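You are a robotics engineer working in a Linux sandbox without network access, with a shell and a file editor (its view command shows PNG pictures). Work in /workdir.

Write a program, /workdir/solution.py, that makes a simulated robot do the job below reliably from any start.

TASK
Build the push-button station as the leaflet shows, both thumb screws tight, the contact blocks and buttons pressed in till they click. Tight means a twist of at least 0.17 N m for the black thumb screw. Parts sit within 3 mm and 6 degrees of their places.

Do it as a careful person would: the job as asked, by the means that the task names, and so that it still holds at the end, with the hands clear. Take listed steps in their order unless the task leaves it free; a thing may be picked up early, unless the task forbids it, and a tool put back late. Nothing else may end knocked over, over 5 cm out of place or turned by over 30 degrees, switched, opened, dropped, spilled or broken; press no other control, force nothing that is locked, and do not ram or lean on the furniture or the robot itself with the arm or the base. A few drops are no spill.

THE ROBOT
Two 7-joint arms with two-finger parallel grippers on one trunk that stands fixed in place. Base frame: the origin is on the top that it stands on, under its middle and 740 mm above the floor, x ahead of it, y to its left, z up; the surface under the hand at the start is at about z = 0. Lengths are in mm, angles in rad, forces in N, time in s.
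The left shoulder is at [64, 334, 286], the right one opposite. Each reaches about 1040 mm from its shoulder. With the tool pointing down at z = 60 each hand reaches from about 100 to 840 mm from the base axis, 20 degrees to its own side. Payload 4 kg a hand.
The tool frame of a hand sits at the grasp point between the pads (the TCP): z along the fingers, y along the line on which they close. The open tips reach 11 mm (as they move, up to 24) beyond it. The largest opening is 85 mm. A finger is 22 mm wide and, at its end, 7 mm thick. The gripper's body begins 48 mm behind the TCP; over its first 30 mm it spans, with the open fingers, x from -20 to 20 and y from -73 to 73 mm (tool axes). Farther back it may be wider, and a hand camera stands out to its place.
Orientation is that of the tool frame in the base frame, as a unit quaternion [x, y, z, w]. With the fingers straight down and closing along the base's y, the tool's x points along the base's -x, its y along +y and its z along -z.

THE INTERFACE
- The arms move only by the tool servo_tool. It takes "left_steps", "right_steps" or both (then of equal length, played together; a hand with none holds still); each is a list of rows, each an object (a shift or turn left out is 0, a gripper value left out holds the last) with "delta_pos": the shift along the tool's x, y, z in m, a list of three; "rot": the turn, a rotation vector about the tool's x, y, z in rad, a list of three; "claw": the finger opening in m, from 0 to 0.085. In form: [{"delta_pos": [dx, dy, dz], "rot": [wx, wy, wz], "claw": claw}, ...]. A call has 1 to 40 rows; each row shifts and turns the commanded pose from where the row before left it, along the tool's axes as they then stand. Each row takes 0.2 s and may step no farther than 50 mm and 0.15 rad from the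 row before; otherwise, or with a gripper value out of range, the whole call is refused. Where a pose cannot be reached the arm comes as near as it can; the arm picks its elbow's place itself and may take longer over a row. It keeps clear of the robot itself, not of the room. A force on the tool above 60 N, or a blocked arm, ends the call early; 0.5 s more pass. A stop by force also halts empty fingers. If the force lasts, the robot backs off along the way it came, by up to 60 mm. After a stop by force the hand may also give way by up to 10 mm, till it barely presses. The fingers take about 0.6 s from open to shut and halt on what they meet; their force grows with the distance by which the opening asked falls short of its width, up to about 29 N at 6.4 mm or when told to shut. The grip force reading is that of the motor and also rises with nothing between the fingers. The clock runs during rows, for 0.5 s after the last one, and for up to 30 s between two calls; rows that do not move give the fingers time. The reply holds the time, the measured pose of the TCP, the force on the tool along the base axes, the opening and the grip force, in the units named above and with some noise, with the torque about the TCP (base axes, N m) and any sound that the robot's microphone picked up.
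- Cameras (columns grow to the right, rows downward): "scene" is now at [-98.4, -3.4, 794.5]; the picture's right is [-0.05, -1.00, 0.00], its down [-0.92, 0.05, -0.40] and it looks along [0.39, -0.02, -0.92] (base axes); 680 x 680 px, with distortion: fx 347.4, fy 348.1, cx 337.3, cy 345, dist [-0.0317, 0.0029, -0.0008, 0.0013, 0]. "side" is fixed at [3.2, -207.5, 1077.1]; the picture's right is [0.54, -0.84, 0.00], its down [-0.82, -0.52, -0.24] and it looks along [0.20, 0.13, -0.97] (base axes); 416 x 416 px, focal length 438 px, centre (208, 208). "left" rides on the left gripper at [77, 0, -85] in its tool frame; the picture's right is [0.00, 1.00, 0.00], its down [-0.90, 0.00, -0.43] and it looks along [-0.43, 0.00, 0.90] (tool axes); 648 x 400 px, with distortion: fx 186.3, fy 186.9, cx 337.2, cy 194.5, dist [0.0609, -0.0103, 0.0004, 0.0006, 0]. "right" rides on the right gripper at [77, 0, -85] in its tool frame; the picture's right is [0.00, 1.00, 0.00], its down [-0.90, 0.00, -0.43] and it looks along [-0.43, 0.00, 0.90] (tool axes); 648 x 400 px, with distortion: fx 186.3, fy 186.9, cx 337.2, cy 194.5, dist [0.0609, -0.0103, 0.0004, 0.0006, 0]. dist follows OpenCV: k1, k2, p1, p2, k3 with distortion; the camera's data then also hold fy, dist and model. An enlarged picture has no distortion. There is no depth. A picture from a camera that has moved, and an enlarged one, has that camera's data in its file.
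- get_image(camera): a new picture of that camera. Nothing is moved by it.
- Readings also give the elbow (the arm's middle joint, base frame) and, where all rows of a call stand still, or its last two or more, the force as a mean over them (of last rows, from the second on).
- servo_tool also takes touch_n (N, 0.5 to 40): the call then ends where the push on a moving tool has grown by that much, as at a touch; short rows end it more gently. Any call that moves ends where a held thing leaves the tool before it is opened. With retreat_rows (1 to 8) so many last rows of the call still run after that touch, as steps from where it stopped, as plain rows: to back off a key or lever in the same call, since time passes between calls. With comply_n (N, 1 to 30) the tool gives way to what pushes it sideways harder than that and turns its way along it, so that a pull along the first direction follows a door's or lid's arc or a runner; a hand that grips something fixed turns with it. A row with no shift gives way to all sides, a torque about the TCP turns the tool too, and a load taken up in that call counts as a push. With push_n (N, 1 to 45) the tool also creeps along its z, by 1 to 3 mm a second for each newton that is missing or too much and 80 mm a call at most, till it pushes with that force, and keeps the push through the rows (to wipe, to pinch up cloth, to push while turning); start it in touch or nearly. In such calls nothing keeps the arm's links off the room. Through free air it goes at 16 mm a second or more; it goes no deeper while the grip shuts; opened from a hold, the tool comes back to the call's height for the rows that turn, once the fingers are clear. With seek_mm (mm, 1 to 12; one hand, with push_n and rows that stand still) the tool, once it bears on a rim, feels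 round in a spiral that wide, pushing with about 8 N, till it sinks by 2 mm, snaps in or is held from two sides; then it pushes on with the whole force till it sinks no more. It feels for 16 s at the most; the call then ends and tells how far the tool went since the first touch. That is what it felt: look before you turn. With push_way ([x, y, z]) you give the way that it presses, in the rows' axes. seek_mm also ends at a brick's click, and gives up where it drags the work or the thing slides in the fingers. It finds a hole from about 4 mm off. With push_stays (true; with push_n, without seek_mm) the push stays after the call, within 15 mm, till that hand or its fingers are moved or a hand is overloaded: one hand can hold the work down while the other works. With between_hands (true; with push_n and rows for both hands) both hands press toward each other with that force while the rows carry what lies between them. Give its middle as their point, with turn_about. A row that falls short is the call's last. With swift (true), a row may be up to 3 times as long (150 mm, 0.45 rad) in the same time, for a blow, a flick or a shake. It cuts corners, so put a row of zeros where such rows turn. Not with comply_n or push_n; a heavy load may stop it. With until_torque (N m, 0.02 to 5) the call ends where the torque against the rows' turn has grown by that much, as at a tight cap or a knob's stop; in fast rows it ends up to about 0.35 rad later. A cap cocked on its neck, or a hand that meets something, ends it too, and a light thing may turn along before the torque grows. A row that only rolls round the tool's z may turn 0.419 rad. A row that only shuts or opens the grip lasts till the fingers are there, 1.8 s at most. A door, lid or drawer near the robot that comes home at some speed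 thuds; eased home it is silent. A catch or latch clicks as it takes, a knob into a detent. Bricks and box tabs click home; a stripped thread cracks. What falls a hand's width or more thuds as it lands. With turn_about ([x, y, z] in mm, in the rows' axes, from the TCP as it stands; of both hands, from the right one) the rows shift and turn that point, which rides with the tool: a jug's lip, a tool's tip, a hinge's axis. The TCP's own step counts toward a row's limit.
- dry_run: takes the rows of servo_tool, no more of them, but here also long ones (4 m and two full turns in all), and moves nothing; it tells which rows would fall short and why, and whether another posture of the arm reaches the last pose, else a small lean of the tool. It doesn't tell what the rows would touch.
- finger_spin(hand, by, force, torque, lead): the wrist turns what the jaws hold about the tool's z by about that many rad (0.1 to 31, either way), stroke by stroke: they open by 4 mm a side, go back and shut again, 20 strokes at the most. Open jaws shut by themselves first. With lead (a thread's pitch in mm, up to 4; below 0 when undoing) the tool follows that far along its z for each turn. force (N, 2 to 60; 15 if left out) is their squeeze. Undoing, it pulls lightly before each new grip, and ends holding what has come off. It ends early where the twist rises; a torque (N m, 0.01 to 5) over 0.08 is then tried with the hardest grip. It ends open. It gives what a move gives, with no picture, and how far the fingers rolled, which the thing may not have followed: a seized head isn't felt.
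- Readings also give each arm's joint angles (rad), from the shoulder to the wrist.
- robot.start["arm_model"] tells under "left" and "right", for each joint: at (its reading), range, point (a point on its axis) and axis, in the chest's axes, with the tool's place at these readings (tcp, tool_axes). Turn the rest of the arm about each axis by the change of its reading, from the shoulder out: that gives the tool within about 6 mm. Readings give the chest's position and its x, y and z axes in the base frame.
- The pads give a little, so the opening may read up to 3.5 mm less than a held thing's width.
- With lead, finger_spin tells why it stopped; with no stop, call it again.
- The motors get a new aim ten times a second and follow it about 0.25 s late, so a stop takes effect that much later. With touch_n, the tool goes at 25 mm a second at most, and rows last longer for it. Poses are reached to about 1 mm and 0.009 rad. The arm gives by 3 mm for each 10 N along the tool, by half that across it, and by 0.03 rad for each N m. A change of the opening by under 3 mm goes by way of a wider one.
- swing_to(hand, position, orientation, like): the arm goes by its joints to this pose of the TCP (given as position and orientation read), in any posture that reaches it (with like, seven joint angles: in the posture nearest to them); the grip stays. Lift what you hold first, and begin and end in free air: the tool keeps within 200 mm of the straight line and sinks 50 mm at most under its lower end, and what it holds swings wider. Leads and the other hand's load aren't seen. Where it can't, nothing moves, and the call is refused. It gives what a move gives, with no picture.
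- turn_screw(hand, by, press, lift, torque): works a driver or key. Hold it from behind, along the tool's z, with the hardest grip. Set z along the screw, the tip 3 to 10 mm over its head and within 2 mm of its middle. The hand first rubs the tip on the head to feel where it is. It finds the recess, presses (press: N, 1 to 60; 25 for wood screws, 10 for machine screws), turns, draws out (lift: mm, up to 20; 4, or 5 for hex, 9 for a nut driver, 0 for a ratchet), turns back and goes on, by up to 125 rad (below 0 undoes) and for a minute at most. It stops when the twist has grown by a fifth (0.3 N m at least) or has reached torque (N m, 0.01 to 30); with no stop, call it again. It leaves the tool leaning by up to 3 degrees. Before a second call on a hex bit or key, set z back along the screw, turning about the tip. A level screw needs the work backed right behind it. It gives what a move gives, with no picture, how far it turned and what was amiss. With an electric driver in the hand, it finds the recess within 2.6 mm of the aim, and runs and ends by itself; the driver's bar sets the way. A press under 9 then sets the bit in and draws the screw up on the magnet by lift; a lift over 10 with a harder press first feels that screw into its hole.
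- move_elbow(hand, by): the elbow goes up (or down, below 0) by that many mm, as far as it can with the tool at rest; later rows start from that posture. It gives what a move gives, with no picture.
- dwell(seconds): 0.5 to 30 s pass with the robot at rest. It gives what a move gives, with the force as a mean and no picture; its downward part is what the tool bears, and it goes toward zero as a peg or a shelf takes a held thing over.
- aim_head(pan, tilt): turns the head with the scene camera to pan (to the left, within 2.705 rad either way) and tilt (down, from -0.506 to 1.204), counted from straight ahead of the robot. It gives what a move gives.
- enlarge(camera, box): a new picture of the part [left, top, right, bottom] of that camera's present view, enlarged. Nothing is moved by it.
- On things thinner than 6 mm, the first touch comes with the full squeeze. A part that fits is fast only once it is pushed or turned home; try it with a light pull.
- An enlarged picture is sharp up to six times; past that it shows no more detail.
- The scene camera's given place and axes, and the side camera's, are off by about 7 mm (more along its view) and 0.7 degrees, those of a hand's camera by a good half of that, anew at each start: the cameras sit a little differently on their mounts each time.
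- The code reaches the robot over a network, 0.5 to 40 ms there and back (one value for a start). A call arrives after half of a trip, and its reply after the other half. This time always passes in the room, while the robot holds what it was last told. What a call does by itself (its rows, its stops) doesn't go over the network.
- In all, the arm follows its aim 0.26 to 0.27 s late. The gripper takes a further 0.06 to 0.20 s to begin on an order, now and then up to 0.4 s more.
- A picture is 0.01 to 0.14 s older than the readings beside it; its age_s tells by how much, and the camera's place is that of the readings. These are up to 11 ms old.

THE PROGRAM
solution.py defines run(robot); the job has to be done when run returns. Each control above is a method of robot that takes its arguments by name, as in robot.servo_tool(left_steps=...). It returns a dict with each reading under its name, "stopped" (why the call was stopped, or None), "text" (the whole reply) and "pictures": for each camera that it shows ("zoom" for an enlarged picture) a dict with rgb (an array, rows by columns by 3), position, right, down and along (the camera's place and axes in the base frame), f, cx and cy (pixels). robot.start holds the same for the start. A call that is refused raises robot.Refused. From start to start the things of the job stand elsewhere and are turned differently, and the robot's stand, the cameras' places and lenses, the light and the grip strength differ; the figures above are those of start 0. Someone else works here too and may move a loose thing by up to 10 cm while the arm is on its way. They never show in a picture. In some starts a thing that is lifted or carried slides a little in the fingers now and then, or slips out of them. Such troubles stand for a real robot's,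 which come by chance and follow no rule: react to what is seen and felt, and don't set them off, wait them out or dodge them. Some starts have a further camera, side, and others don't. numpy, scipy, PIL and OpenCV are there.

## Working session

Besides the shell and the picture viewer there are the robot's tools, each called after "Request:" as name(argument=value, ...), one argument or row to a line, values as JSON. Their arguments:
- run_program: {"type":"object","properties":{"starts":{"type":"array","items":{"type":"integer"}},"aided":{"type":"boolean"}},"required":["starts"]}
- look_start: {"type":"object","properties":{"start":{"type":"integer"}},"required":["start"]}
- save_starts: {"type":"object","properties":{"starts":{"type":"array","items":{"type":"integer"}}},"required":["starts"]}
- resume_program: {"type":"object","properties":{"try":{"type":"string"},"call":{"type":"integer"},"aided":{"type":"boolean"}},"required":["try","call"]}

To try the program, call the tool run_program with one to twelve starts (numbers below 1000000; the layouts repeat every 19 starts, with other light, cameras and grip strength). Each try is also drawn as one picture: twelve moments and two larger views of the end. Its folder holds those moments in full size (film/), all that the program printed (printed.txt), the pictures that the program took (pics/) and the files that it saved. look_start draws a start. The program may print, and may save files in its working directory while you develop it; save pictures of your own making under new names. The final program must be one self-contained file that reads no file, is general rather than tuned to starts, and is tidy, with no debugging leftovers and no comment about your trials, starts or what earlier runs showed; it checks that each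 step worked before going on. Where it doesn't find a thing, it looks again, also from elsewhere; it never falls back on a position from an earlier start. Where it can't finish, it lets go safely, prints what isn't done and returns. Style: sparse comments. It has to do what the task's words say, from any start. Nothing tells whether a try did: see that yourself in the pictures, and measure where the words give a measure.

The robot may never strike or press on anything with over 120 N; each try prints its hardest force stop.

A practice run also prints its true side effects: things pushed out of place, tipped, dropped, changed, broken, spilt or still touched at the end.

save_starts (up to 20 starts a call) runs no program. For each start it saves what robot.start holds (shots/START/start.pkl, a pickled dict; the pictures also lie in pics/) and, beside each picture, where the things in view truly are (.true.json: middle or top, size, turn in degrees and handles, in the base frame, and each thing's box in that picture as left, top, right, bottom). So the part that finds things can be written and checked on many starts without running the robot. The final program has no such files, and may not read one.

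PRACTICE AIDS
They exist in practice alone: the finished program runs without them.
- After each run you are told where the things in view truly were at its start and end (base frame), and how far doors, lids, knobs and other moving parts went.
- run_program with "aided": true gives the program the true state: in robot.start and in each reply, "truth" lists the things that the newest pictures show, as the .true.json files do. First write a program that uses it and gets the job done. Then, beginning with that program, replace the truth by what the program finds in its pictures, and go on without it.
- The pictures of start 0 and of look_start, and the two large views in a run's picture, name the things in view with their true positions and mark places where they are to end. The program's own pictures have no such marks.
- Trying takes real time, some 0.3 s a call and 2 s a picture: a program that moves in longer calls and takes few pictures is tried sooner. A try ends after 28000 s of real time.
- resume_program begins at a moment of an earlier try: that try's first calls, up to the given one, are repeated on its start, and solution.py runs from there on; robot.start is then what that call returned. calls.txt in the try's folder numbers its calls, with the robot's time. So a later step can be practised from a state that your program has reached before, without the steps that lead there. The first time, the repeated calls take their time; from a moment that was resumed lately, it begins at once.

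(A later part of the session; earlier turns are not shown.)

```bash
cd /workdir && sed -n 95,397p src/30_vision.py
```

```text
        solids = [(thing.T, thing.shape.planes) for thing in things]
        if self.width is not None:
            solids.append((self.base, box_planes(hand_boxes(round(self.width))[:8])))
        for T, planes in solids:
            mask |= hidden(planes, apply(inv(T), eye), apply(inv(T), points))
        if len(self.blind):
            columns, rows = np.clip(self.pixels(points), 0, self.size - 1).astype(int).T
            mask |= self.silhouette(self.blind)[rows, columns]
        return mask

    def silhouette(self, solids, scale=1.0):
        """The mask of some convex solids, each given by its corners."""
        mask = np.zeros(np.round(self.size[::-1] * scale).astype(int), np.uint8)
        for corners in solids:
            local = apply(inv(self.T), corners)
            ahead = local[:, 2] > 20
            if ahead.any():
                a, b = (part[::1 + len(part) // 40] for part in (local[ahead, None], local[~ahead]))
                cuts = a + (b - a) * (a[..., 2:] - 20) / (a - b)[..., 2:]
                pixels = np.clip((self.project(np.r_[local[ahead], cuts.reshape(-1, 3)]) + 0.5) * scale - 0.5, -3e4, 3e4)
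                cv2.fillConvexPoly(mask, cv2.convexHull(np.round(pixels).astype(np.int32)), 1)
        return mask > 0

    @property
    def robot(self):
        hand = [] if self.width is None else apply(self.base, hand_boxes(round(self.width))[:8, CORNERS, [0, 1, 2]])
        return [*hand, *self.blind]

    @lru_cache(4)
    def slopes(self):
        smooth = cv2.GaussianBlur(self.rgb.astype(np.float32), (0, 0), 1.0)
        return [cv2.Sobel(smooth, -1, dx, 1 - dx, scale=1 / 8) for dx in (1, 0)]

    @cached_property
    def noise(self):
        return float(np.median(np.linalg.norm(self.slopes()[0][::3, ::3], axis=2)))


class Marks:
    """The picture's edges that lie near a shape's edges."""

    def __init__(self, view, shape, T, reach, others=()):
        relative = inv(view.T) @ T
        rows = shape.edges(inv(relative)[:3, 3])
        local = apply(relative, rows[:, :3])
        pixels = view.project(local)
        along = view.project(local + 0.1 * rows[:, 3:6] @ relative[:3, :3].T) - pixels
        keep = view.inside(pixels) & (local[:, 2] > 20) & (np.linalg.norm(along, axis=1) * local[:, 2] > 0.03 * view.f)
        keep[keep] = ~view.covered(apply(T, rows[keep, :3]), others)
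        self.view, self.rows, self.share = view, rows[keep], keep.mean()
        self.pixels, self.normals = pixels[keep], unit(along[keep]) @ [[0, 1], [-1, 0]]
        self.grain = view.grain(apply(T, shape.middle))
        self.offsets, self.strengths = np.zeros((0, 1)), np.zeros((0, 1))
        if keep.any():
            self.find_edges(int(np.clip(reach / self.grain, 4, 40)))

    def find_edges(self, span):
        steps = np.arange(-span, span + 1)
        spots = (self.pixels[:, None] + steps[:, None] * self.normals[:, None]).astype(np.float32)
        dx, dy = (cv2.remap(slope, spots, None, cv2.INTER_LINEAR) for slope in self.view.slopes())
        nx, ny = self.normals.T[:, :, None, None].astype(np.float32)
        across, along = np.linalg.norm(dx * nx + dy * ny, axis=2), np.linalg.norm(dy * nx - dx * ny, axis=2)
        before, here, after = across[:, :-2], across[:, 1:-1], across[:, 2:]
        floor = 0.7 + 1.8 * self.view.noise
        peaks = (here >= before) & (here > after) & (here > floor) & (here > 1.6 * along[:, 1:-1])
        offsets = steps[1:-1] + 0.5 * (before - after) / np.minimum(before - 2 * here + after, -1e-6)
        strengths = np.where(peaks, np.sqrt(np.clip((here - floor) / 8, 0, 1)), 0)
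        best = np.argsort(-strengths, axis=1)[:, :6]
        self.offsets = np.take_along_axis(np.where(peaks, offsets, 0), best, 1) * self.grain
        self.strengths = np.take_along_axis(strengths, best, 1)

    def places(self, relative):
        """How far each edge point lies across its edge from where it was sought."""
        pixels = self.view.project(apply(relative, self.rows[:, :3]))
        return ((pixels - self.pixels) * self.normals).sum(1) * self.grain

    def pull(self, places, blur):
        """Each point's distance from the edges next to it, and how likely it is to have one."""
        gaps = self.offsets - places[:, None]
        weights = self.strengths * np.exp(-0.5 * (gaps / max(blur, 0.9 * self.grain)) ** 2)
        total = weights.sum(1)
        return (weights * gaps).sum(1) / (total + 1e-9), total / (total + 0.2)

    def support(self, relative):
        gaps = np.abs(self.offsets - self.places(relative)[:, None])
        return np.minimum(1.8 * self.strengths * (gaps < max(0.4, 1.3 * self.grain)), 1).max(1)


def align(sights, model, spread, blur=1.2):
    """Fit parameters so that edges meet edges.

    sights lists (view, shape, things in the way); model(x) gives for each of them the camera's pose
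    and the shape's pose; spread is how far each parameter may be from zero.
    Returns the parameters and the share of edge points that the pictures bear out in each sight.
    """
    def relatives(x):
        return [inv(camera) @ T for camera, T in model(x)]

    x, spread = np.zeros(len(spread)), np.array(spread, float)
    for blurs in (blur * np.array([1, 1, 0.8, 0.8, 0.6, 0.6]), np.geomspace(max(blur / 2, 0.3), 0.2, 7)):
        marks = [Marks(view, shape, view.T @ relative, 3 * blurs[0], others)
                 for (view, shape, others), relative in zip(sights, relatives(x))]
        places = lambda x: [m.places(relative) for m, relative in zip(marks, relatives(x))]
        now = places(x)
        start, base = x.copy(), np.concatenate(now)
        J = np.transpose([np.concatenate(places(x + 0.01 * step)) - base for step in np.diag(spread)]) * 100
        for width in blurs:
            gaps, weights = map(np.concatenate, zip(*(m.pull(p, width) for m, p in zip(marks, now))))
            weights = weights / np.concatenate([np.full(len(m.rows), max(width, m.grain) ** 2 * 6) for m in marks])
            x = x + spread * np.linalg.solve(J.T * weights @ J + np.eye(len(x)), J.T @ (weights * gaps) - x / spread)
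            now = np.split(base + J @ ((x - start) / spread), np.cumsum([len(m.rows) for m in marks])[:-1])
    return x, [m.support(relative).sum() / max(len(m.rows), 25) for m, relative in zip(marks, relatives(x))]


def refine(views, shape, T, spread=(5, 5, 5, 0.2, 0.2, 0.2), others=(), blur=1.2):
    """The pose near T that fits these views best, and its support in each. The spread is in the base's axes."""
    middle = shift(*apply(T, shape.middle))
    moved = lambda x: middle @ twist(x) @ inv(middle) @ T
    x, support = align([(view, shape, others) for view in views], lambda x: [(view.T, moved(x)) for view in views],
                       spread, blur)
    return moved(x), support


class Clues:
    """Coarse maps of a view on which many poses can be scored at once."""

    def __init__(self, view, point, grain, others=()):
        self.view, self.depth = view, view.grain(point) * view.f
        self.scale = min(view.grain(point) / grain, 1.0)
        self.unit = grain / 0.6
        self.size = np.round(view.size * self.scale).astype(int)
        self.free = ~view.silhouette([*view.robot, *others], self.scale)
        small = cv2.resize(view.rgb, tuple(self.size), interpolation=cv2.INTER_AREA)
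        paints = self.paints = paint_maps(small, view.camera.table)
        # A screw's glossy head can glare: it is then a pale patch with bare ground round it.
        ground = cv2.blur(np.maximum(paints["table"], paints["wood"]), (75, 75))
        paints["screw"] = np.maximum(paints["black"], 0.9 * paints["pale"] * ramp(ground, 0.45, 0.65))
        small = cv2.GaussianBlur(np.log(small.astype(np.float32) + 30), (0, 0), 0.6)
        dx, dy = (cv2.Sobel(small, -1, d, 1 - d, scale=1000 / 8) for d in (1, 0))
        best = (dx * dx + dy * dy).argmax(2)[..., None]
        dx, dy = (np.take_along_axis(d, best, 2)[..., 0] for d in (dx, dy))
        edges = (cv2.Canny(dx.astype(np.int16), dy.astype(np.int16), 14, 28, L2gradient=True) > 0) & self.free
        angle = np.arctan2(dx, -dy)
        self.gaps = [cv2.distanceTransform(np.uint8(~edges | (np.abs(np.cos(angle - way)) < 0.92)), cv2.DIST_L2, 3)
                     for way in np.arange(8) * np.pi / 8]
        self.maps = {}

    def framed(self, maps):
        return np.pad(np.int8(100 * np.array(maps) * self.free), ((0, 0), (1, 1), (1, 1)))

    def nearness(self, blur):
        if blur not in self.maps:
            maps = (1 / (1 + (np.minimum(gap, 99) / blur) ** 2) for gap in self.gaps)
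            self.maps[blur] = self.framed([near - 0.15 - 0.6 * cv2.blur(near, (31, 31)) for near in maps])
        return self.maps[blur]

    def colouring(self, colour):
        """How much each pixel speaks for or against each paint. Inside the box, a part's sides mirror the yellow walls."""
        if colour not in self.maps:
            against = 1 - 0.7 * self.paints["yellow"] * (colour in COLOURS)
            maps = (self.paints.get(paint, self.paints["pale"]) for paint in (colour, *PAINTS[1:]))
            self.maps[colour] = self.framed([like - against * (1 - like) for like in maps])
        return self.maps[colour]

    def spots(self, local):
        pixels = np.clip((self.view.project(local) + 0.5) * self.scale + 1, 0, self.size + 1).astype(int)
        return pixels[..., 1], pixels[..., 0]

    def enlargement(self, local):
        return np.float32(self.depth) / np.maximum(local[..., 2], 30)

    def score(self, kind, axes, middles, blur):
        """The evidence for each pose: in colours (square millimetres), and in edges (weighted to match)."""
        skin, paints, area, points, ways, length = SHAPES[kind].aspects
        camera = self.view.T
        turns = (axes.transpose(0, 2, 1) @ camera[:3, :3]).astype(np.float32)
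        places = ((middles - camera[:3, 3]) @ camera[:3, :3]).astype(np.float32)[:, None]
        sight = (-(turns @ places.transpose(0, 2, 1))[..., 0] @ SIGHTS.T).argmax(1)
        local = skin[sight] @ turns + places
        colours = self.colouring(kind.split()[0])[(paints[sight], *self.spots(local))] * self.enlargement(local) ** 2
        local, along = points[sight] @ turns + places, ways[sight] @ turns
        along = along[..., :2] * local[..., 2:] - local[..., :2] * along[..., 2:]
        bins = np.round(np.arctan2(along[..., 1], along[..., 0]) * (8 / np.pi)).astype(int) % 8
        edges = self.nearness(blur)[(bins, *self.spots(local))] * self.enlargement(local)
        return colours.mean(1) / 100 * area[sight], edges.mean(1) / 20 * length[sight] * self.unit


def search(clues, kind, starts, moves, turns, heights=None, keep=3):
    """The best-scoring poses near the given ones, by a random search whose steps shrink.

    moves and turns are the first steps along and about the base's axes. With heights, each pose is
    slid along its line of sight till its lowest point lies in that range.
    """
    shape, eye, random = SHAPES[kind], clues.view.T[:3, 3], np.random.default_rng(0)
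    corners = (shape.corners - shape.middle)[::1 + len(shape.corners) // 48]

    def scored(axes, middles, blur):
        if heights is not None:
            lowest = middles[:, 2] + (axes[:, 2] @ corners.T).min(1)
            middles = middles + (eye - middles) * ((np.clip(lowest, *heights) - lowest) / (eye[2] - middles[:, 2]))[:, None]
        return axes, middles, sum(clues.score(kind, axes, middles, blur))

    starts = np.array(starts)
    axes, middles, scores = scored(starts[:, :3, :3], starts[:, :3, :3] @ shape.middle + starts[:, :3, 3], 5)
    for size, blur, count in ((1, 5, 24), (0.8, 5, 24), (0.6, 3, 16), (0.45, 3, 12), (0.35, 3, 10),
                              (0.25, 1.5, 8), (0.2, 1.5, 6), (0.15, 1.5, 5), (0.1, 1.5, 4)):
        chosen = distinct(shape, axes, middles, scores, count, 3 * size * clues.unit + 1)
        tries = 600 // len(chosen)
        steps = random.normal(size=(len(chosen), tries, 6)) * size * random.uniform(0.3, 1, (len(chosen), tries, 1))
        steps[:, 0], steps[:, 1::2, 3:5] = 0, 0
        spun = Rotation.from_rotvec((steps[..., 3:] * turns).reshape(-1, 3)).as_matrix()
        axes, middles, scores = scored(spun @ axes[chosen].repeat(tries, 0),
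                                       (middles[chosen, None] + steps[..., :3] * moves).reshape(-1, 3), blur)
        best = scores.reshape(-1, tries).argmax(1) + np.arange(len(chosen)) * tries
        axes, middles, scores = axes[best], middles[best], scores[best]
    return [pose(middles[i] - axes[i] @ shape.middle, axes[i]) for i in distinct(shape, axes, middles, scores, keep, 1.5)]


def distinct(shape, axes, middles, scores, count, gap):
    """The best poses that differ from each other."""
    marks = np.c_[middles, 0.6 * shape.radius * axes[:, :, 2], 0.6 * shape.radius * axes[:, :, 0] * (shape.symmetry > 0)]
    scores, chosen = scores.astype(float), []
    while len(chosen) < count and np.isfinite(scores.max()):
        chosen.append(scores.argmax())
        scores[np.linalg.norm(marks - marks[chosen[-1]], axis=1) < gap] = -np.inf
    return chosen


class Match(Thing):
    """A thing as found in a view, and maybe in earlier ones, with how well it fits there."""

    def __init__(self, clues, kind, T, spread, others=(), earlier=()):
        sightings = [clues, *earlier]
        T, self.supports = refine([seen.view for seen in sightings], SHAPES[kind], T, spread, others, 1.2 * clues.unit)
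        super().__init__(kind, T)
        scores = {twin: np.mean([seen.score(twin, self.T[None, :3, :3], self.middle[None], 1.5) for seen in sightings], 0).ravel()
                  for twin in SHAPES if SHAPES[twin] is self.shape}
        self.clues, self.earlier, self.support = clues, earlier, np.mean(self.supports)
        self.colour, self.score = scores[kind][0], sum(scores[kind]) * self.support
        if self.loose:
            self.score /= 1 + (sum(self.cuts(thing) for thing in others if thing.fitted) / 150) ** 2
        self.miscoloured = max(score[0] for score in scores.values()) > self.colour + 250


def strongest(matches):
    return max(matches, key=lambda match: match.score * match.support ** 0.5)


def resting(kind, spot):
    """Poses of a part in all the ways that it can lie, round a spot."""
    shape, sort = SHAPES[kind], kind.split()[-1]
    offsets = shape.radius * np.r_[[[0, 0]], circle(0.22, sides=5), circle(0.45, sides=10), circle(0.7, sides=15)]
    poses = np.array([turn(z=yaw) @ rest @ shift(*-shape.middle)
                      for rest in RESTS[sort] for yaw in np.arange(24) * np.pi / 12]).repeat(len(offsets), 0)
    poses[:, :3, 3] += np.resize(lifted(offsets, 0), (len(poses), 3)) + spot
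    return poses


def laid(clues, kind, T, others, earlier=()):
    """The match near T, stood straight on its foot or its head if it nearly does and that fits about as well."""
    match = Match(clues, kind, T, (3, 3, 3, 0.1, 0.1, 0.1), others, earlier)
    axis = match.T[:3, 2] * np.sign(match.T[2, 2])
    if match.sort == "cover" or axis[2] < (0.99 if match.shape.symmetry else 0.96):
        return match
    T = shift(*match.middle) @ turn(*np.cross(axis, [0, 0, 1])) @ shift(*-match.middle) @ match.T
    straight = Match(clues, kind, T, (3, 3, 3, 1e-4, 1e-4, 0.1), others, earlier)
    foot = straight.T[2, 3] if axis @ match.T[:3, 2] > 0 else straight.corners[:, 2].min()
    rise = min((level - foot for level in (0, BOARD_TOP, PLATE_REST * (match.sort == "plate"))), key=abs)
    if abs(rise) < 3:
        sight = clues.view.T[:3, 3] - straight.middle
        straight = Match(clues, kind, shift(*sight * rise / sight[2]) @ straight.T, (2, 2, 0.05, 1e-4, 1e-4, 0.05), others, earlier)
    straight.score *= 1.15 if foot < 40 else 1
    return strongest([match, straight])


def lookalikes(shape, T):
    """Poses that are easily mistaken for T: end for end, turned over, and for the cover one hole along."""
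    middle = shift(*shape.middle)
    return [T @ shift(x) @ middle @ turn(*flip) @ inv(middle) for x in ((0, *SEATS[::2]) if shape is SHAPES["cover"] else (0,))
            for flip in np.pi * np.r_[np.eye(3)[::-1], [[0, 0, 0]]]]


def recognise(view, kinds, spot, heights, others=(), expected=()):
    """The best matches for a part of one of these kinds that lies about the spot, best first."""
    large = "cover" in kinds
    column, line = np.clip(view.pixels(spot), 0, view.size - 1).astype(int)

    def distracts(thing):
        if thing.fitted and thing.sort != "block":
            return thing.sort in ("screw", "button")
        return not view.silhouette([thing.corners])[line, column]

    clues = Clues(view, spot, 1.0 if large else 0.6, [thing.corners for thing in others if distracts(thing)])
    moves, turns = ([12, 12, 4], [0.15] * 3) if large else ([5, 5, 4], [0.25] * 3)
    matches = [laid(clues, kind, T, others) for kind in kinds
               for T in (*search(clues, kind, resting(kind, spot), moves, turns, heights, 2 if kinds[1:] else 4), *expected)]
    best = strongest([match for match in matches if match.support > 0.4] or matches)
    if best.shape.symmetry == 1 and 0.4 < best.support < 0.9:
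        matches += [laid(clues, best.kind, T, others) for start in lookalikes(best.shape, best.T)
                    for T in search(clues, best.kind, [start], [4, 4, 4], [0.1] * 3, heights, 1)]
    return sorted(matches, key=lambda match: -match.score * match.support ** 0.5)
```

```bash
cd /workdir && cat dev/st.py dev/vw.py dev/ed.py; sed -n 1,94p src/30_vision.py
```

```text
# load a state pickle offline:  job=state('023_start191',149)
exec(open('/workdir/dev/lib.py').read())
class _Un(pickle.Unpickler):
    def persistent_load(s,p): return SHAPES[p[1]] if p[0]=='shape' else None if p[0]=='robot' else globals()[p[1]]
def state(run,n):
    j=_Un(open(glob.glob(f'/workdir/runs/{run}*')[0]+f'/state_{n}.pkl','rb')).load();j.room.box=j.eyes.box
    for t in j.room.things: t.sightings=[]
    return j
def P(T): return f"{T[:3,3]} t{np.degrees(tilt_of(T)):.1f} y{np.degrees(yaw_of(T)):.1f}"
# usage: vw.py RUN v1 v2 ... [-s scale] [-c cols] [-r raw] [-a all things]
import sys
exec(open('/workdir/dev/lib.py').read())
class Cam: pass
def views(run):
    import glob
    run=glob.glob(f'/workdir/runs/{run}*')[0]
    return pickle.load(open(run+'/views.pkl','rb'))
def mkview(d):
    c=Cam();c.mount=d['mount'];c.table=d['table']
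    rgb=np.ascontiguousarray(cv2.imdecode(d['jpg'],1)[...,::-1])
    return View(dict(rgb=rgb,f=d['f'],cx=d['centre'][0],cy=d['centre'][1]),c,d['base'],d['width'])
def things_of(d):
    out=[]
    for k,T,f,h in d['things']:
        t=Thing(k,T);t.fitted,t.held=f,h;out.append(t)
    return out
if __name__=='__main__':
    a=sys.argv[1:];opt={'-s':1.0,'-c':2}
    for o in list(opt):
        if o in a: i=a.index(o);opt[o]=float(a[i+1]);del a[i:i+2]
    raw='-r' in a;al='-a' in a;a=[x for x in a if x not in('-r','-a')]
    D=views(a[0]);ims=[];labs=[]
    for n in a[1:]:
        r=raw or n.endswith('r');n=n.rstrip('r');d=D['views'][int(n)];v=mkview(d)
        items=[] if r else [(SHAPES[k],T) for k,T in d.get('show',[])]
        if al and not r: items+=[(SHAPES[k],T) for k,T,f,h in d['things'] if not h and v.inside(v.pixels(T[:3,3]),-100)]
        ims.append(overlay(v,items,1));labs.append(f"v{n} {d['name']} {d['by']}")
    montage('/workdir/dev/out.png',ims,int(opt['-c']),opt['-s'],labs)
def sub(f,a,b):
    f='/workdir/src/'+{'g':'10_geometry','s':'20_shapes','v':'30_vision','a':'40_arm','p':'42_plans','e':'45_eyes','j':'50_job'}[f]+'.py'
    s=open(f).read(); assert s.count(a)==1,(f,a,s.count(a)); open(f,'w').write(s.replace(a,b))
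# ---------------------------------------------------------------- pictures

def camera_pose(picture):
    return pose(picture["position"], np.transpose([picture["right"], picture["down"], picture["along"]]))


def twist(x):
    return shift(*x[:3]) @ turn(*x[3:6])


def box_planes(boxes):
    normals = np.r_[np.eye(3), -np.eye(3)]
    return np.array([np.c_[normals, np.r_[high, -low]][np.arange(18) % 6] for low, high in boxes])


def ramp(x, low, high):
    return np.clip((x - low) / (high - low), 0, 1)


def tones(rgb):
    """Red and blue against green, and brightness, all as logarithms."""
    r, g, b = cv2.split(np.log(rgb.astype(np.float32) + 8))
    return cv2.merge([r - g, b - g, np.maximum(np.maximum(r, g), b)])


def table_tone(tone, guess, share):
    tone = tone[::3, ::3].reshape(-1, 3)
    for window in ([0.17, 0.13, 0.8], [0.07, 0.06, 0.7]):
        close = (np.abs(tone - guess) < window).all(1)
        if close.mean() > share:
            guess = np.median(tone[close], axis=0)
    return guess


def paint_maps(rgb, table):
    """How much each pixel looks like each paint, from 0 to 1, with the green table top as the reference."""
    tone = tones(cv2.GaussianBlur(rgb, (0, 0), 0.6))
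    p, q, light = cv2.split(tone - np.float32([table[0] + 0.3, table[1] + 0.13, table_tone(tone, table, 0.15)[2]]))
    lit, neutral = ramp(light, -1.3, -0.9), ramp(np.hypot(p, 1.3 * q), 0.2, 0.13)
    maps = {"red": ramp(p, 0.25, 0.5) * ramp(q + 0.6 * p, -0.1, 0.1) * lit,
            "green": ramp(-q, 0.2, 0.32) * ramp(-p, 0.05, 0.2) * lit,
            "blue": ramp(q, 0.1, 0.25) * lit,
            "yellow": ramp(-q, 0.4, 0.6) * ramp(p, 0, 0.1) * ramp(-q - p, 0, 0.2),
            "wood": ramp(np.hypot(p - 0.11, 0.7 * (q + 0.27)), 0.14, 0.09) * lit,
            "table": ramp(np.hypot(0.6 * (p + 0.3), q + 0.13), 0.12, 0.07) * lit,
            "pale": neutral * ramp(light, -0.8, -0.5)}
    dark = ramp(-light, 0.55, 0.85) * (1 - np.maximum(np.maximum(maps["red"], maps["green"]), maps["blue"]))
    black = np.maximum(dark, 0.55 * neutral * ramp(light, 0.5, 0))
    return {**maps, "black": black, "dark": dark, "plain": np.maximum(dark, maps["pale"]), "leaflet": 1 - maps["table"]}


class Camera:
    def __init__(self, picture, base):
        self.mount = inv(base) @ camera_pose(picture)
        self.f, self.centre = picture["f"], np.array([picture["cx"], picture["cy"]])
        self.size = np.array(picture["rgb"].shape[1::-1])
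        self.table = table_tone(tones(picture["rgb"]), np.array([-0.3, -0.17, 4.8]), 0.05)


class View:
    """An enlarged picture. Its camera sits on the base: a hand's tool frame, or the head.

    width is that hand's opening; blind lists solids of the robot that may be in the way.
    """

    def __init__(self, picture, camera, base, width=None, blind=()):
        self.rgb, self.f, self.centre = picture["rgb"], picture["f"], np.array([picture["cx"], picture["cy"]])
        self.camera, self.base, self.width, self.blind = camera, base, width, blind
        self.size = np.array(self.rgb.shape[1::-1])

    @property
    def T(self):
        return self.base @ self.camera.mount

    def project(self, local):
        return local[..., :2] / np.maximum(local[..., 2:], 1) * self.f + self.centre

    def pixels(self, points):
        return self.project(apply(inv(self.T), points))

    def grain(self, point):
        """Millimetres to the pixel at this point."""
        return max(apply(inv(self.T), point)[2], 30) / self.f

    def ground(self, pixels, z):
        rays = lifted((np.reshape(pixels, (-1, 2)) - self.centre) / self.f, 1) @ self.T[:3, :3].T
        return self.T[:3, 3] + rays * ((z - self.T[2, 3]) / np.minimum(rays[:, 2], -1e-3))[:, None]

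    def inside(self, pixels, margin=3):
        return ((pixels > margin) & (pixels < self.size - 1 - margin)).all(-1)

    def covered(self, points, things):
        """Which points the hand or these things hide."""
        eye, mask = self.T[:3, 3], np.zeros(len(points), bool)
```

```bash
cd /workdir && ls -la runs/036_start303/views.pkl && python3 dev/vw.py 036_start303 125r 126 272 -s 0.62 -c 3
```

```text
-rw-r--r-- 1 agent agent 27901322 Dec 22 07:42 runs/036_start303/views.pkl
```

View /workdir/dev/out.png

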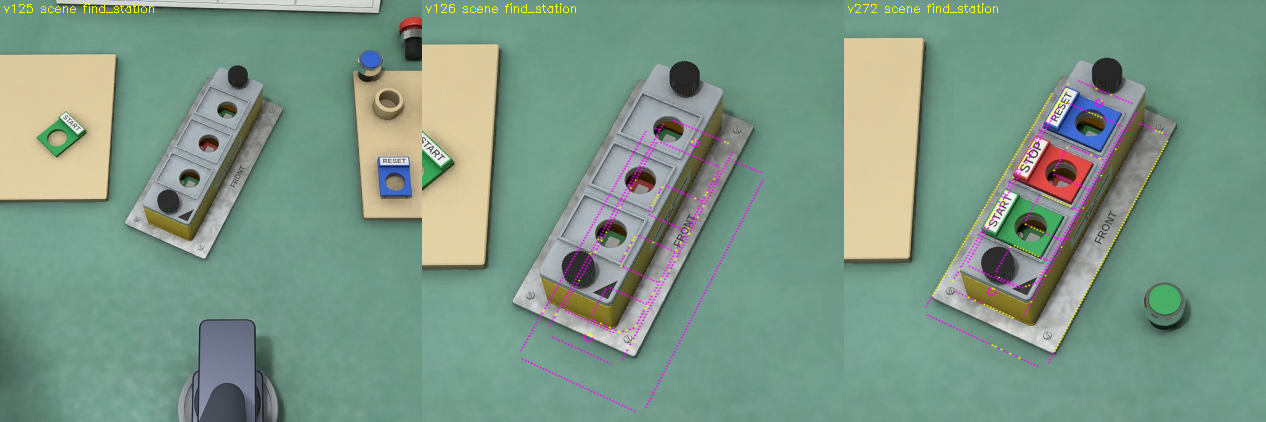

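```bash
cd /workdir && cat src/20_shapes.py
```

```text
# ---------------------------------------------------------------- shapes

SIGHTS = sphere_points(160)
PAINTS = ("own", "black", "pale", "yellow", "wood")


def rectangle(width, depth, x=0.0, y=0.0):
    return np.array([[-1, -1], [1, -1], [1, 1], [-1, 1]]) * [width / 2, depth / 2] + [x, y]


def circle(radius, x=0.0, y=0.0, sides=48):
    angle = np.arange(sides) * 2 * np.pi / sides
    return radius * np.c_[np.cos(angle), np.sin(angle)] + [x, y]


def walk(outline, step, trim=0.0):
    """Evenly spaced points on a closed outline and the directions there, sparing the corners."""
    sides = np.roll(outline, -1, 0) - outline
    lengths = np.linalg.norm(sides, axis=1)
    starts = np.r_[0, np.cumsum(lengths)]
    count = max(int(starts[-1] / step), 12)
    s = (np.arange(count) + 0.5) * starts[-1] / count
    i = np.searchsorted(starts, s) - 1
    keep = (np.minimum(s - starts[i], starts[i + 1] - s) >= trim) | (len(outline) > 12)
    along = unit(sides[i])
    return (outline[i] + along * (s - starts[i])[:, None])[keep], along[keep]


def lifted(points, z):
    return np.c_[points, np.broadcast_to(z, len(points))]


def prism_planes(outline, low, high):
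    outline = outline[::3] if len(outline) > 16 else outline
    normals = unit(np.roll(outline, -1, 0) - outline) @ [[0, -1], [1, 0]]
    planes = np.r_[np.c_[lifted(normals, 0), (normals * outline).sum(1)], [[0, 0, 1, high], [0, 0, -1, -low]]]
    return planes[np.minimum(np.arange(18), len(planes) - 1)]


def hidden(planes, eye, points, slack=0.25):
    """Which points lie behind or in one of these convex solids, as seen from the eye."""
    room = planes[..., 3] - slack - planes[..., :3] @ eye
    rate = ((points - eye) @ planes[..., :3].reshape(-1, 3).T).reshape(len(points), *room.shape)
    t = room / np.where(np.abs(rate) < 1e-9, 1e-9, rate)
    enter = np.where(rate <= -1e-9, t, 0).max(2)
    leave = np.where(rate > -1e-9, t, 1).min(2)
    return (enter < np.minimum(leave, 1)).any(1)


class Shape:
    """Painted convex solids with the edges that a camera sees on them."""

    def __init__(self, step, fine=1.0, symmetry=1):
        self.step, self.fine, self.symmetry = step, fine, symmetry
        self.solids, self.lines, self.drums, self.holes = [], [], [], []

    def edge(self, outline, z, trim=1.0):
        points, along = walk(outline, self.fine, trim)
        self.lines.append(np.c_[lifted(points, z), lifted(along, 0)])
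        return self

    def hole(self, outline, z):
        self.holes.append(outline.astype(np.float32))
        return self.edge(outline, z)

    def prism(self, outline, low, high, paint, edges="top bottom sides", trim=1.0):
        self.solids.append((outline, low, high, paint))
        for name, z in (("top", high), ("bottom", low)):
            if name in edges:
                self.edge(outline, z, trim)
        if "sides" in edges:
            for corner, z in product(outline, np.arange(low + 1, high - 0.5, self.fine)):
                self.lines.append(np.array([[*corner, z, 0, 0, 1]]))
        return self

    def drum(self, radius, low, high, paint, edges="top bottom sides", x=0.0, y=0.0):
        if "sides" in edges:
            self.drums.append((radius, np.arange(low + 0.7, high - 0.5, self.fine), np.array([x, y])))
        return self.prism(circle(radius, x, y), low, high, paint, edges.replace("sides", ""))

    @cached_property
    def planes(self):
        return np.array([prism_planes(*solid[:3]) for solid in self.solids])

    @cached_property
    def skin(self):
        """Surface points, their normals and their paints."""
        rows, paints = [], []
        for outline, low, high, paint in self.solids:
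            rim, along = walk(outline, self.step)
            count = max(round((high - low) / self.step), 1)
            faces = [np.c_[lifted(rim, z), lifted(along @ [[0, -1], [1, 0]], 0)]
                     for z in low + (np.arange(count) + 0.5) * (high - low) / count]
            spans = [np.linspace(a, b, 2 * max(round((b - a) / self.step), 1) + 1)[1::2]
                     for a, b in zip(outline.min(0), outline.max(0))]
            flat = np.array([p for p in product(*spans) if cv2.pointPolygonTest(outline.astype(np.float32), p, False) > 0
                             and all(cv2.pointPolygonTest(hole, p, False) < 0 for hole in self.holes)]).reshape(-1, 2)
            faces += [np.c_[lifted(flat, z), np.tile([0, 0, up], (len(flat), 1))] for z, up in ((high, 1), (low, -1))]
            rows += faces
            paints += [paint] * sum(map(len, faces))
        rows = np.concatenate(rows)
        outside = ((rows[:, :3] + 0.3 * rows[:, 3:]) @ self.planes[..., :3].transpose(0, 2, 1)
                   - self.planes[:, None, :, 3]).max(2).min(0) > 0
        return rows[outside, :3], rows[outside, 3:], np.array(paints)[outside]

    @cached_property
    def hull(self):
        """Points that fingers must keep off."""
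        rims = [lifted(np.r_[walk(outline, self.step)[0], outline[::1 + len(outline) // 12]], z)
                for outline, low, high, _ in self.solids for z in (low, high)]
        return np.concatenate([self.skin[0]] + rims)

    @cached_property
    def middle(self):
        return (self.hull.min(0) + self.hull.max(0)) / 2

    @cached_property
    def radius(self):
        return np.linalg.norm(self.hull - self.middle, axis=1).max()

    @cached_property
    def aspects(self):
        """For each of SIGHTS: a sample of the visible skin with its paints and area, and of the edges with their length."""
        def sample(weights):
            return np.searchsorted(np.cumsum(weights), (np.arange(72) + 0.5) / 72 * weights.sum()) % len(weights)

        points, normals, paints = (a[self.skin[2] != ""] for a in self.skin)
        some, found = np.sort(np.random.default_rng(0).permutation(len(points))[:300]), []
        for way in SIGHTS:
            areas = np.maximum(normals[some] @ way, 0) * self.step ** 2 * len(points) / len(some)
            areas[areas > 0] *= ~hidden(self.planes, way * 2000, points[some[areas > 0]])
            rows = self.edges(way * 2000, 2)
            lengths = np.sqrt(np.maximum(1 - (rows[:, 3:] @ way) ** 2, 0)) * 2 * self.fine
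            skin, rows = some[sample(areas)], rows[sample(lengths)]
            found.append((points[skin] - self.middle, [PAINTS.index(p) for p in paints[skin]], areas.sum(),
                          rows[:, :3] - self.middle, rows[:, 3:], lengths.sum()))
        return [np.array(a, int if i == 1 else np.float32) for i, a in enumerate(zip(*found))]

    @cached_property
    def corners(self):
        rims = np.concatenate([lifted(outline, z) for outline, low, high, _ in self.solids for z in (low, high)])
        return rims[ConvexHull(rims).vertices]

    @cached_property
    def creases(self):
        return np.concatenate(self.lines)

    def edges(self, eye, every=1):
        """Edge points and directions that are in sight from the eye, with the outlines of round parts."""
        rows = [self.creases]
        for radius, levels, centre in self.drums:
            off = eye[:2] - centre
            if np.hypot(*off) > 1.05 * radius:
                for angle in np.arctan2(off[1], off[0]) + np.array([-1, 1]) * np.arccos(radius / np.hypot(*off)):
                    xy = centre + radius * np.array([np.cos(angle), np.sin(angle)])
                    rows.append(np.array([[*xy, z, 0, 0, 1] for z in levels]))
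        rows = np.concatenate(rows)[::every]
        return rows[~hidden(self.planes, eye, rows[:, :3])]


SEATS, SEAT_Y, SCREW_X = (-48.0, 0.0, 48.0), -5.0, 87.0
BOX_FLOOR, BOX_TOP, BOARD_TOP = 8.0, 50.0, 10.0
COVER_LIP, COVER_TOP = 4.0, 12.0
PLATE_HOLE, PLATE_TOP, PLATE_REST = -6.6, 5.0, 16.8
STEM, SHANK = 20.0, 14.0
LEAFLET_LEAN = turn(x=np.radians(63))


def box_shape():
    shape = Shape(3, 2.5).prism(rectangle(219.4, 103.2), 0, 4.2, "", "top", 4)
    for wall in (rectangle(153, 2.8, 0, -27.6), rectangle(153, 2.8, 0, 27.6),
                 rectangle(21.7, 58, -87.15), rectangle(21.7, 58, 87.15),
                 np.array([[-76.3, -26.2], [-66.3, -26.2], [-76.3, -16.2]])):
        shape.prism(wall, 4, BOX_TOP, "yellow", "")
    shape.prism(rectangle(152.6, 52.4), 4, BOX_FLOOR, "yellow", "").edge(rectangle(195.5, 57.8), BOX_TOP, 5)
    shape.edge(np.array([[-66.3, -26.2], [76.3, -26.2], [76.3, 26.2], [-76.3, 26.2], [-76.3, -16.2]]), BOX_TOP)
    for x in (-SCREW_X, SCREW_X):
        shape.edge(circle(2.8, x), BOX_TOP)
    for x in SEATS:
        shape.edge(rectangle(28.4, 40.5, x, SEAT_Y), 13)
    return shape


def cover_shape():
    shape = Shape(3, 2).prism(rectangle(195.8, 57.8), COVER_LIP, 11.4, "pale", "top", 5)
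    shape.edge(rectangle(195.8, 57.8), COVER_LIP, 5)
    for side in (-1, 1):
        shape.prism(rectangle(151.4, 2.2, 0, 24.5 * side), 0, COVER_LIP, "pale", "")
        shape.prism(rectangle(2.2, 46.8, 74.6 * side), 0, COVER_LIP, "pale", "")
    for x, y in ((75.7, 25.6), (73.5, 23.4)):
        shape.edge(np.array([[9 - x, -y], [x, -y], [x, y], [-x, y], [-x, 9 - y]]), 0)
    shape.edge(np.array([[-95, -26], [-79, -26], [-95, -14.6]]), COVER_TOP)
    for x in (-SCREW_X, SCREW_X):
        shape.edge(circle(3.1, x), COVER_TOP).edge(circle(3.1, x), COVER_LIP)
    for x in SEATS:
        shape.hole(circle(11.6, x, SEAT_Y), COVER_TOP).edge(circle(11.6, x, SEAT_Y), COVER_LIP)
        shape.edge(rectangle(37.6, 48.7, x, 1.5), COVER_TOP + 2, 2)
    return shape


def block_shape():
    shape = Shape(2.5, symmetry=2).prism(rectangle(21.9, 33.9), 0, 12.2, "black", "bottom sides")
    shape.prism(rectangle(21.8, 33.8), 12.2, 27.9, "own").prism(rectangle(9, 9), 27.9, 33.3, "pale", "top")
    return shape.drum(2.85, 27.9, 29.5, "pale", "top", y=11.5).drum(2.85, 27.9, 29.5, "pale", "top", y=-11.5)


def screw_shape():
    shape = Shape(2, symmetry=0).drum(2.3, 0, SHANK, "", "bottom sides").drum(5.4, SHANK, 20, "", "bottom sides")
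    return shape.drum(11.25, 20, 32, "own")


def plate_shape():
    shape = Shape(2.5).prism(rectangle(35.8, 46.8), 0, PLATE_TOP, "own").hole(circle(11.7, 0, PLATE_HOLE), PLATE_TOP)
    shape.prism(rectangle(35.8, 11.8, 0, 17.5), PLATE_TOP, 9.7, "own", "top sides")
    return shape.prism(rectangle(33.1, 9.7, 0, 17.5), 9.7, 9.8, "pale", "top")


def button_shape(mushroom):
    shape = Shape(2.5, symmetry=0).drum(11, 0.4, STEM, "black").drum(15, STEM, 31.2, "").drum(13.9, 31.2, 33, "", "top")
    if mushroom:
        return shape.drum(11, 33, 36.5, "own", "sides").drum(17.4, 36.5, 45.7, "own").drum(14.4, 45.7, 48.8, "own", "top")
    return shape.drum(11.8, 33, 34, "own", "top")


def contact_board_shape():
    shape = Shape(4, 5).prism(rectangle(230, 200), 0, BOARD_TOP, "wood", "top", 4)
    for y in (-76, -20):
        shape.drum(8, BOARD_TOP, 25, "wood", "top", -82.2, y).edge(circle(3.6, -82.2, y), 25)
    return shape


def button_board_shape():
    shape = Shape(4, 5).prism(rectangle(210, 200), 0, BOARD_TOP, "wood", "top", 4)
    for x in (-68, 0, 68):
        shape.drum(17, BOARD_TOP, 31, "wood", "top", x, 45).edge(circle(13, x, 45), 31)
        shape.prism(rectangle(34, 30, x, -53.5), BOARD_TOP, PLATE_REST - 0.5, "", "")
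    return shape


def leaflet_shape():
    """The card, and in steps the wedge of its stand."""
    shape = Shape(10, 8).prism(rectangle(420, 297, 0, 148.5), -3, 0, "own", "top", 8)
    for part in np.arange(8) / 8:
        shape.prism(rectangle(420, 275 - 297 * part, 0, 148.5 - 60 * part), -21 * (8 * part + 1) - 3, -168 * part - 3, "", "")
    return shape


COLOURS = ("green", "red", "blue")
SHAPES = {"box": box_shape(), "cover": cover_shape(), "screw": screw_shape(), "leaflet": leaflet_shape(),
          "contact board": contact_board_shape(), "button board": button_board_shape(), "red button": button_shape(True),
          **dict.fromkeys(("green button", "blue button"), button_shape(False)),
          **dict.fromkeys(("green block", "red block"), block_shape()),
          **dict.fromkeys(("green plate", "red plate", "blue plate"), plate_shape())}

# The ways in which each sort of part can lie, the upright one first.
RESTS = {sort: [turn(x=np.radians(x)) @ turn(y=np.radians(y)) for x, y in ways] for sort, ways in {
    "block": ((0, 0), (0, 90), (90, 0), (180, 0)), "screw": ((0, 0), (35, 0), (66, 0), (90, 0), (180, 0)),
    "button": ((0, 0), (30, 0), (60, 0), (86, 0), (115, 0), (180, 0)), "plate": ((0, 0), (-90, 0), (0, 90), (0, -90), (188, 0)),
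    "cover": ((0, 0), (0, 18), (0, -18), (40, 0), (-40, 0), (180, 0), (180, 18), (180, -18))}.items()}


class Thing:
    def __init__(self, kind, T):
        self.kind, self.T, self.sightings, self.support = kind, T, [], 1.0
        self.fitted = self.held = self.shifted = False
        self.shape, self.sort = SHAPES[kind], kind.split()[-1]
        if self.shape.symmetry == 0:
            level = np.cross([0, 0, 1], T[:3, 2]) if abs(T[2, 2]) < 0.99 else np.cross([0, 1, 0], T[:3, 2])
            self.T = pose(T[:3, 3], np.c_[unit(level), np.cross(T[:3, 2], unit(level)), T[:3, 2]])

    @property
    def loose(self):
        return self.sort in RESTS and not self.fitted and not self.held

    @property
    def middle(self):
        return apply(self.T, self.shape.middle)

    @property
    def corners(self):
        return apply(self.T, self.shape.corners)

    def cuts(self, thing):
        """How many square millimetres of another thing's surface lie well inside this one."""
        points = apply(inv(self.T) @ thing.T, thing.shape.skin[0])
        points, planes = points[np.linalg.norm(points - self.shape.middle, axis=1) < self.shape.radius], self.shape.planes
        return ((points @ planes[..., :3].transpose(0, 2, 1) - planes[:, None, :, 3]).max(2) < -1.5).any(0).sum() * thing.shape.step ** 2
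```

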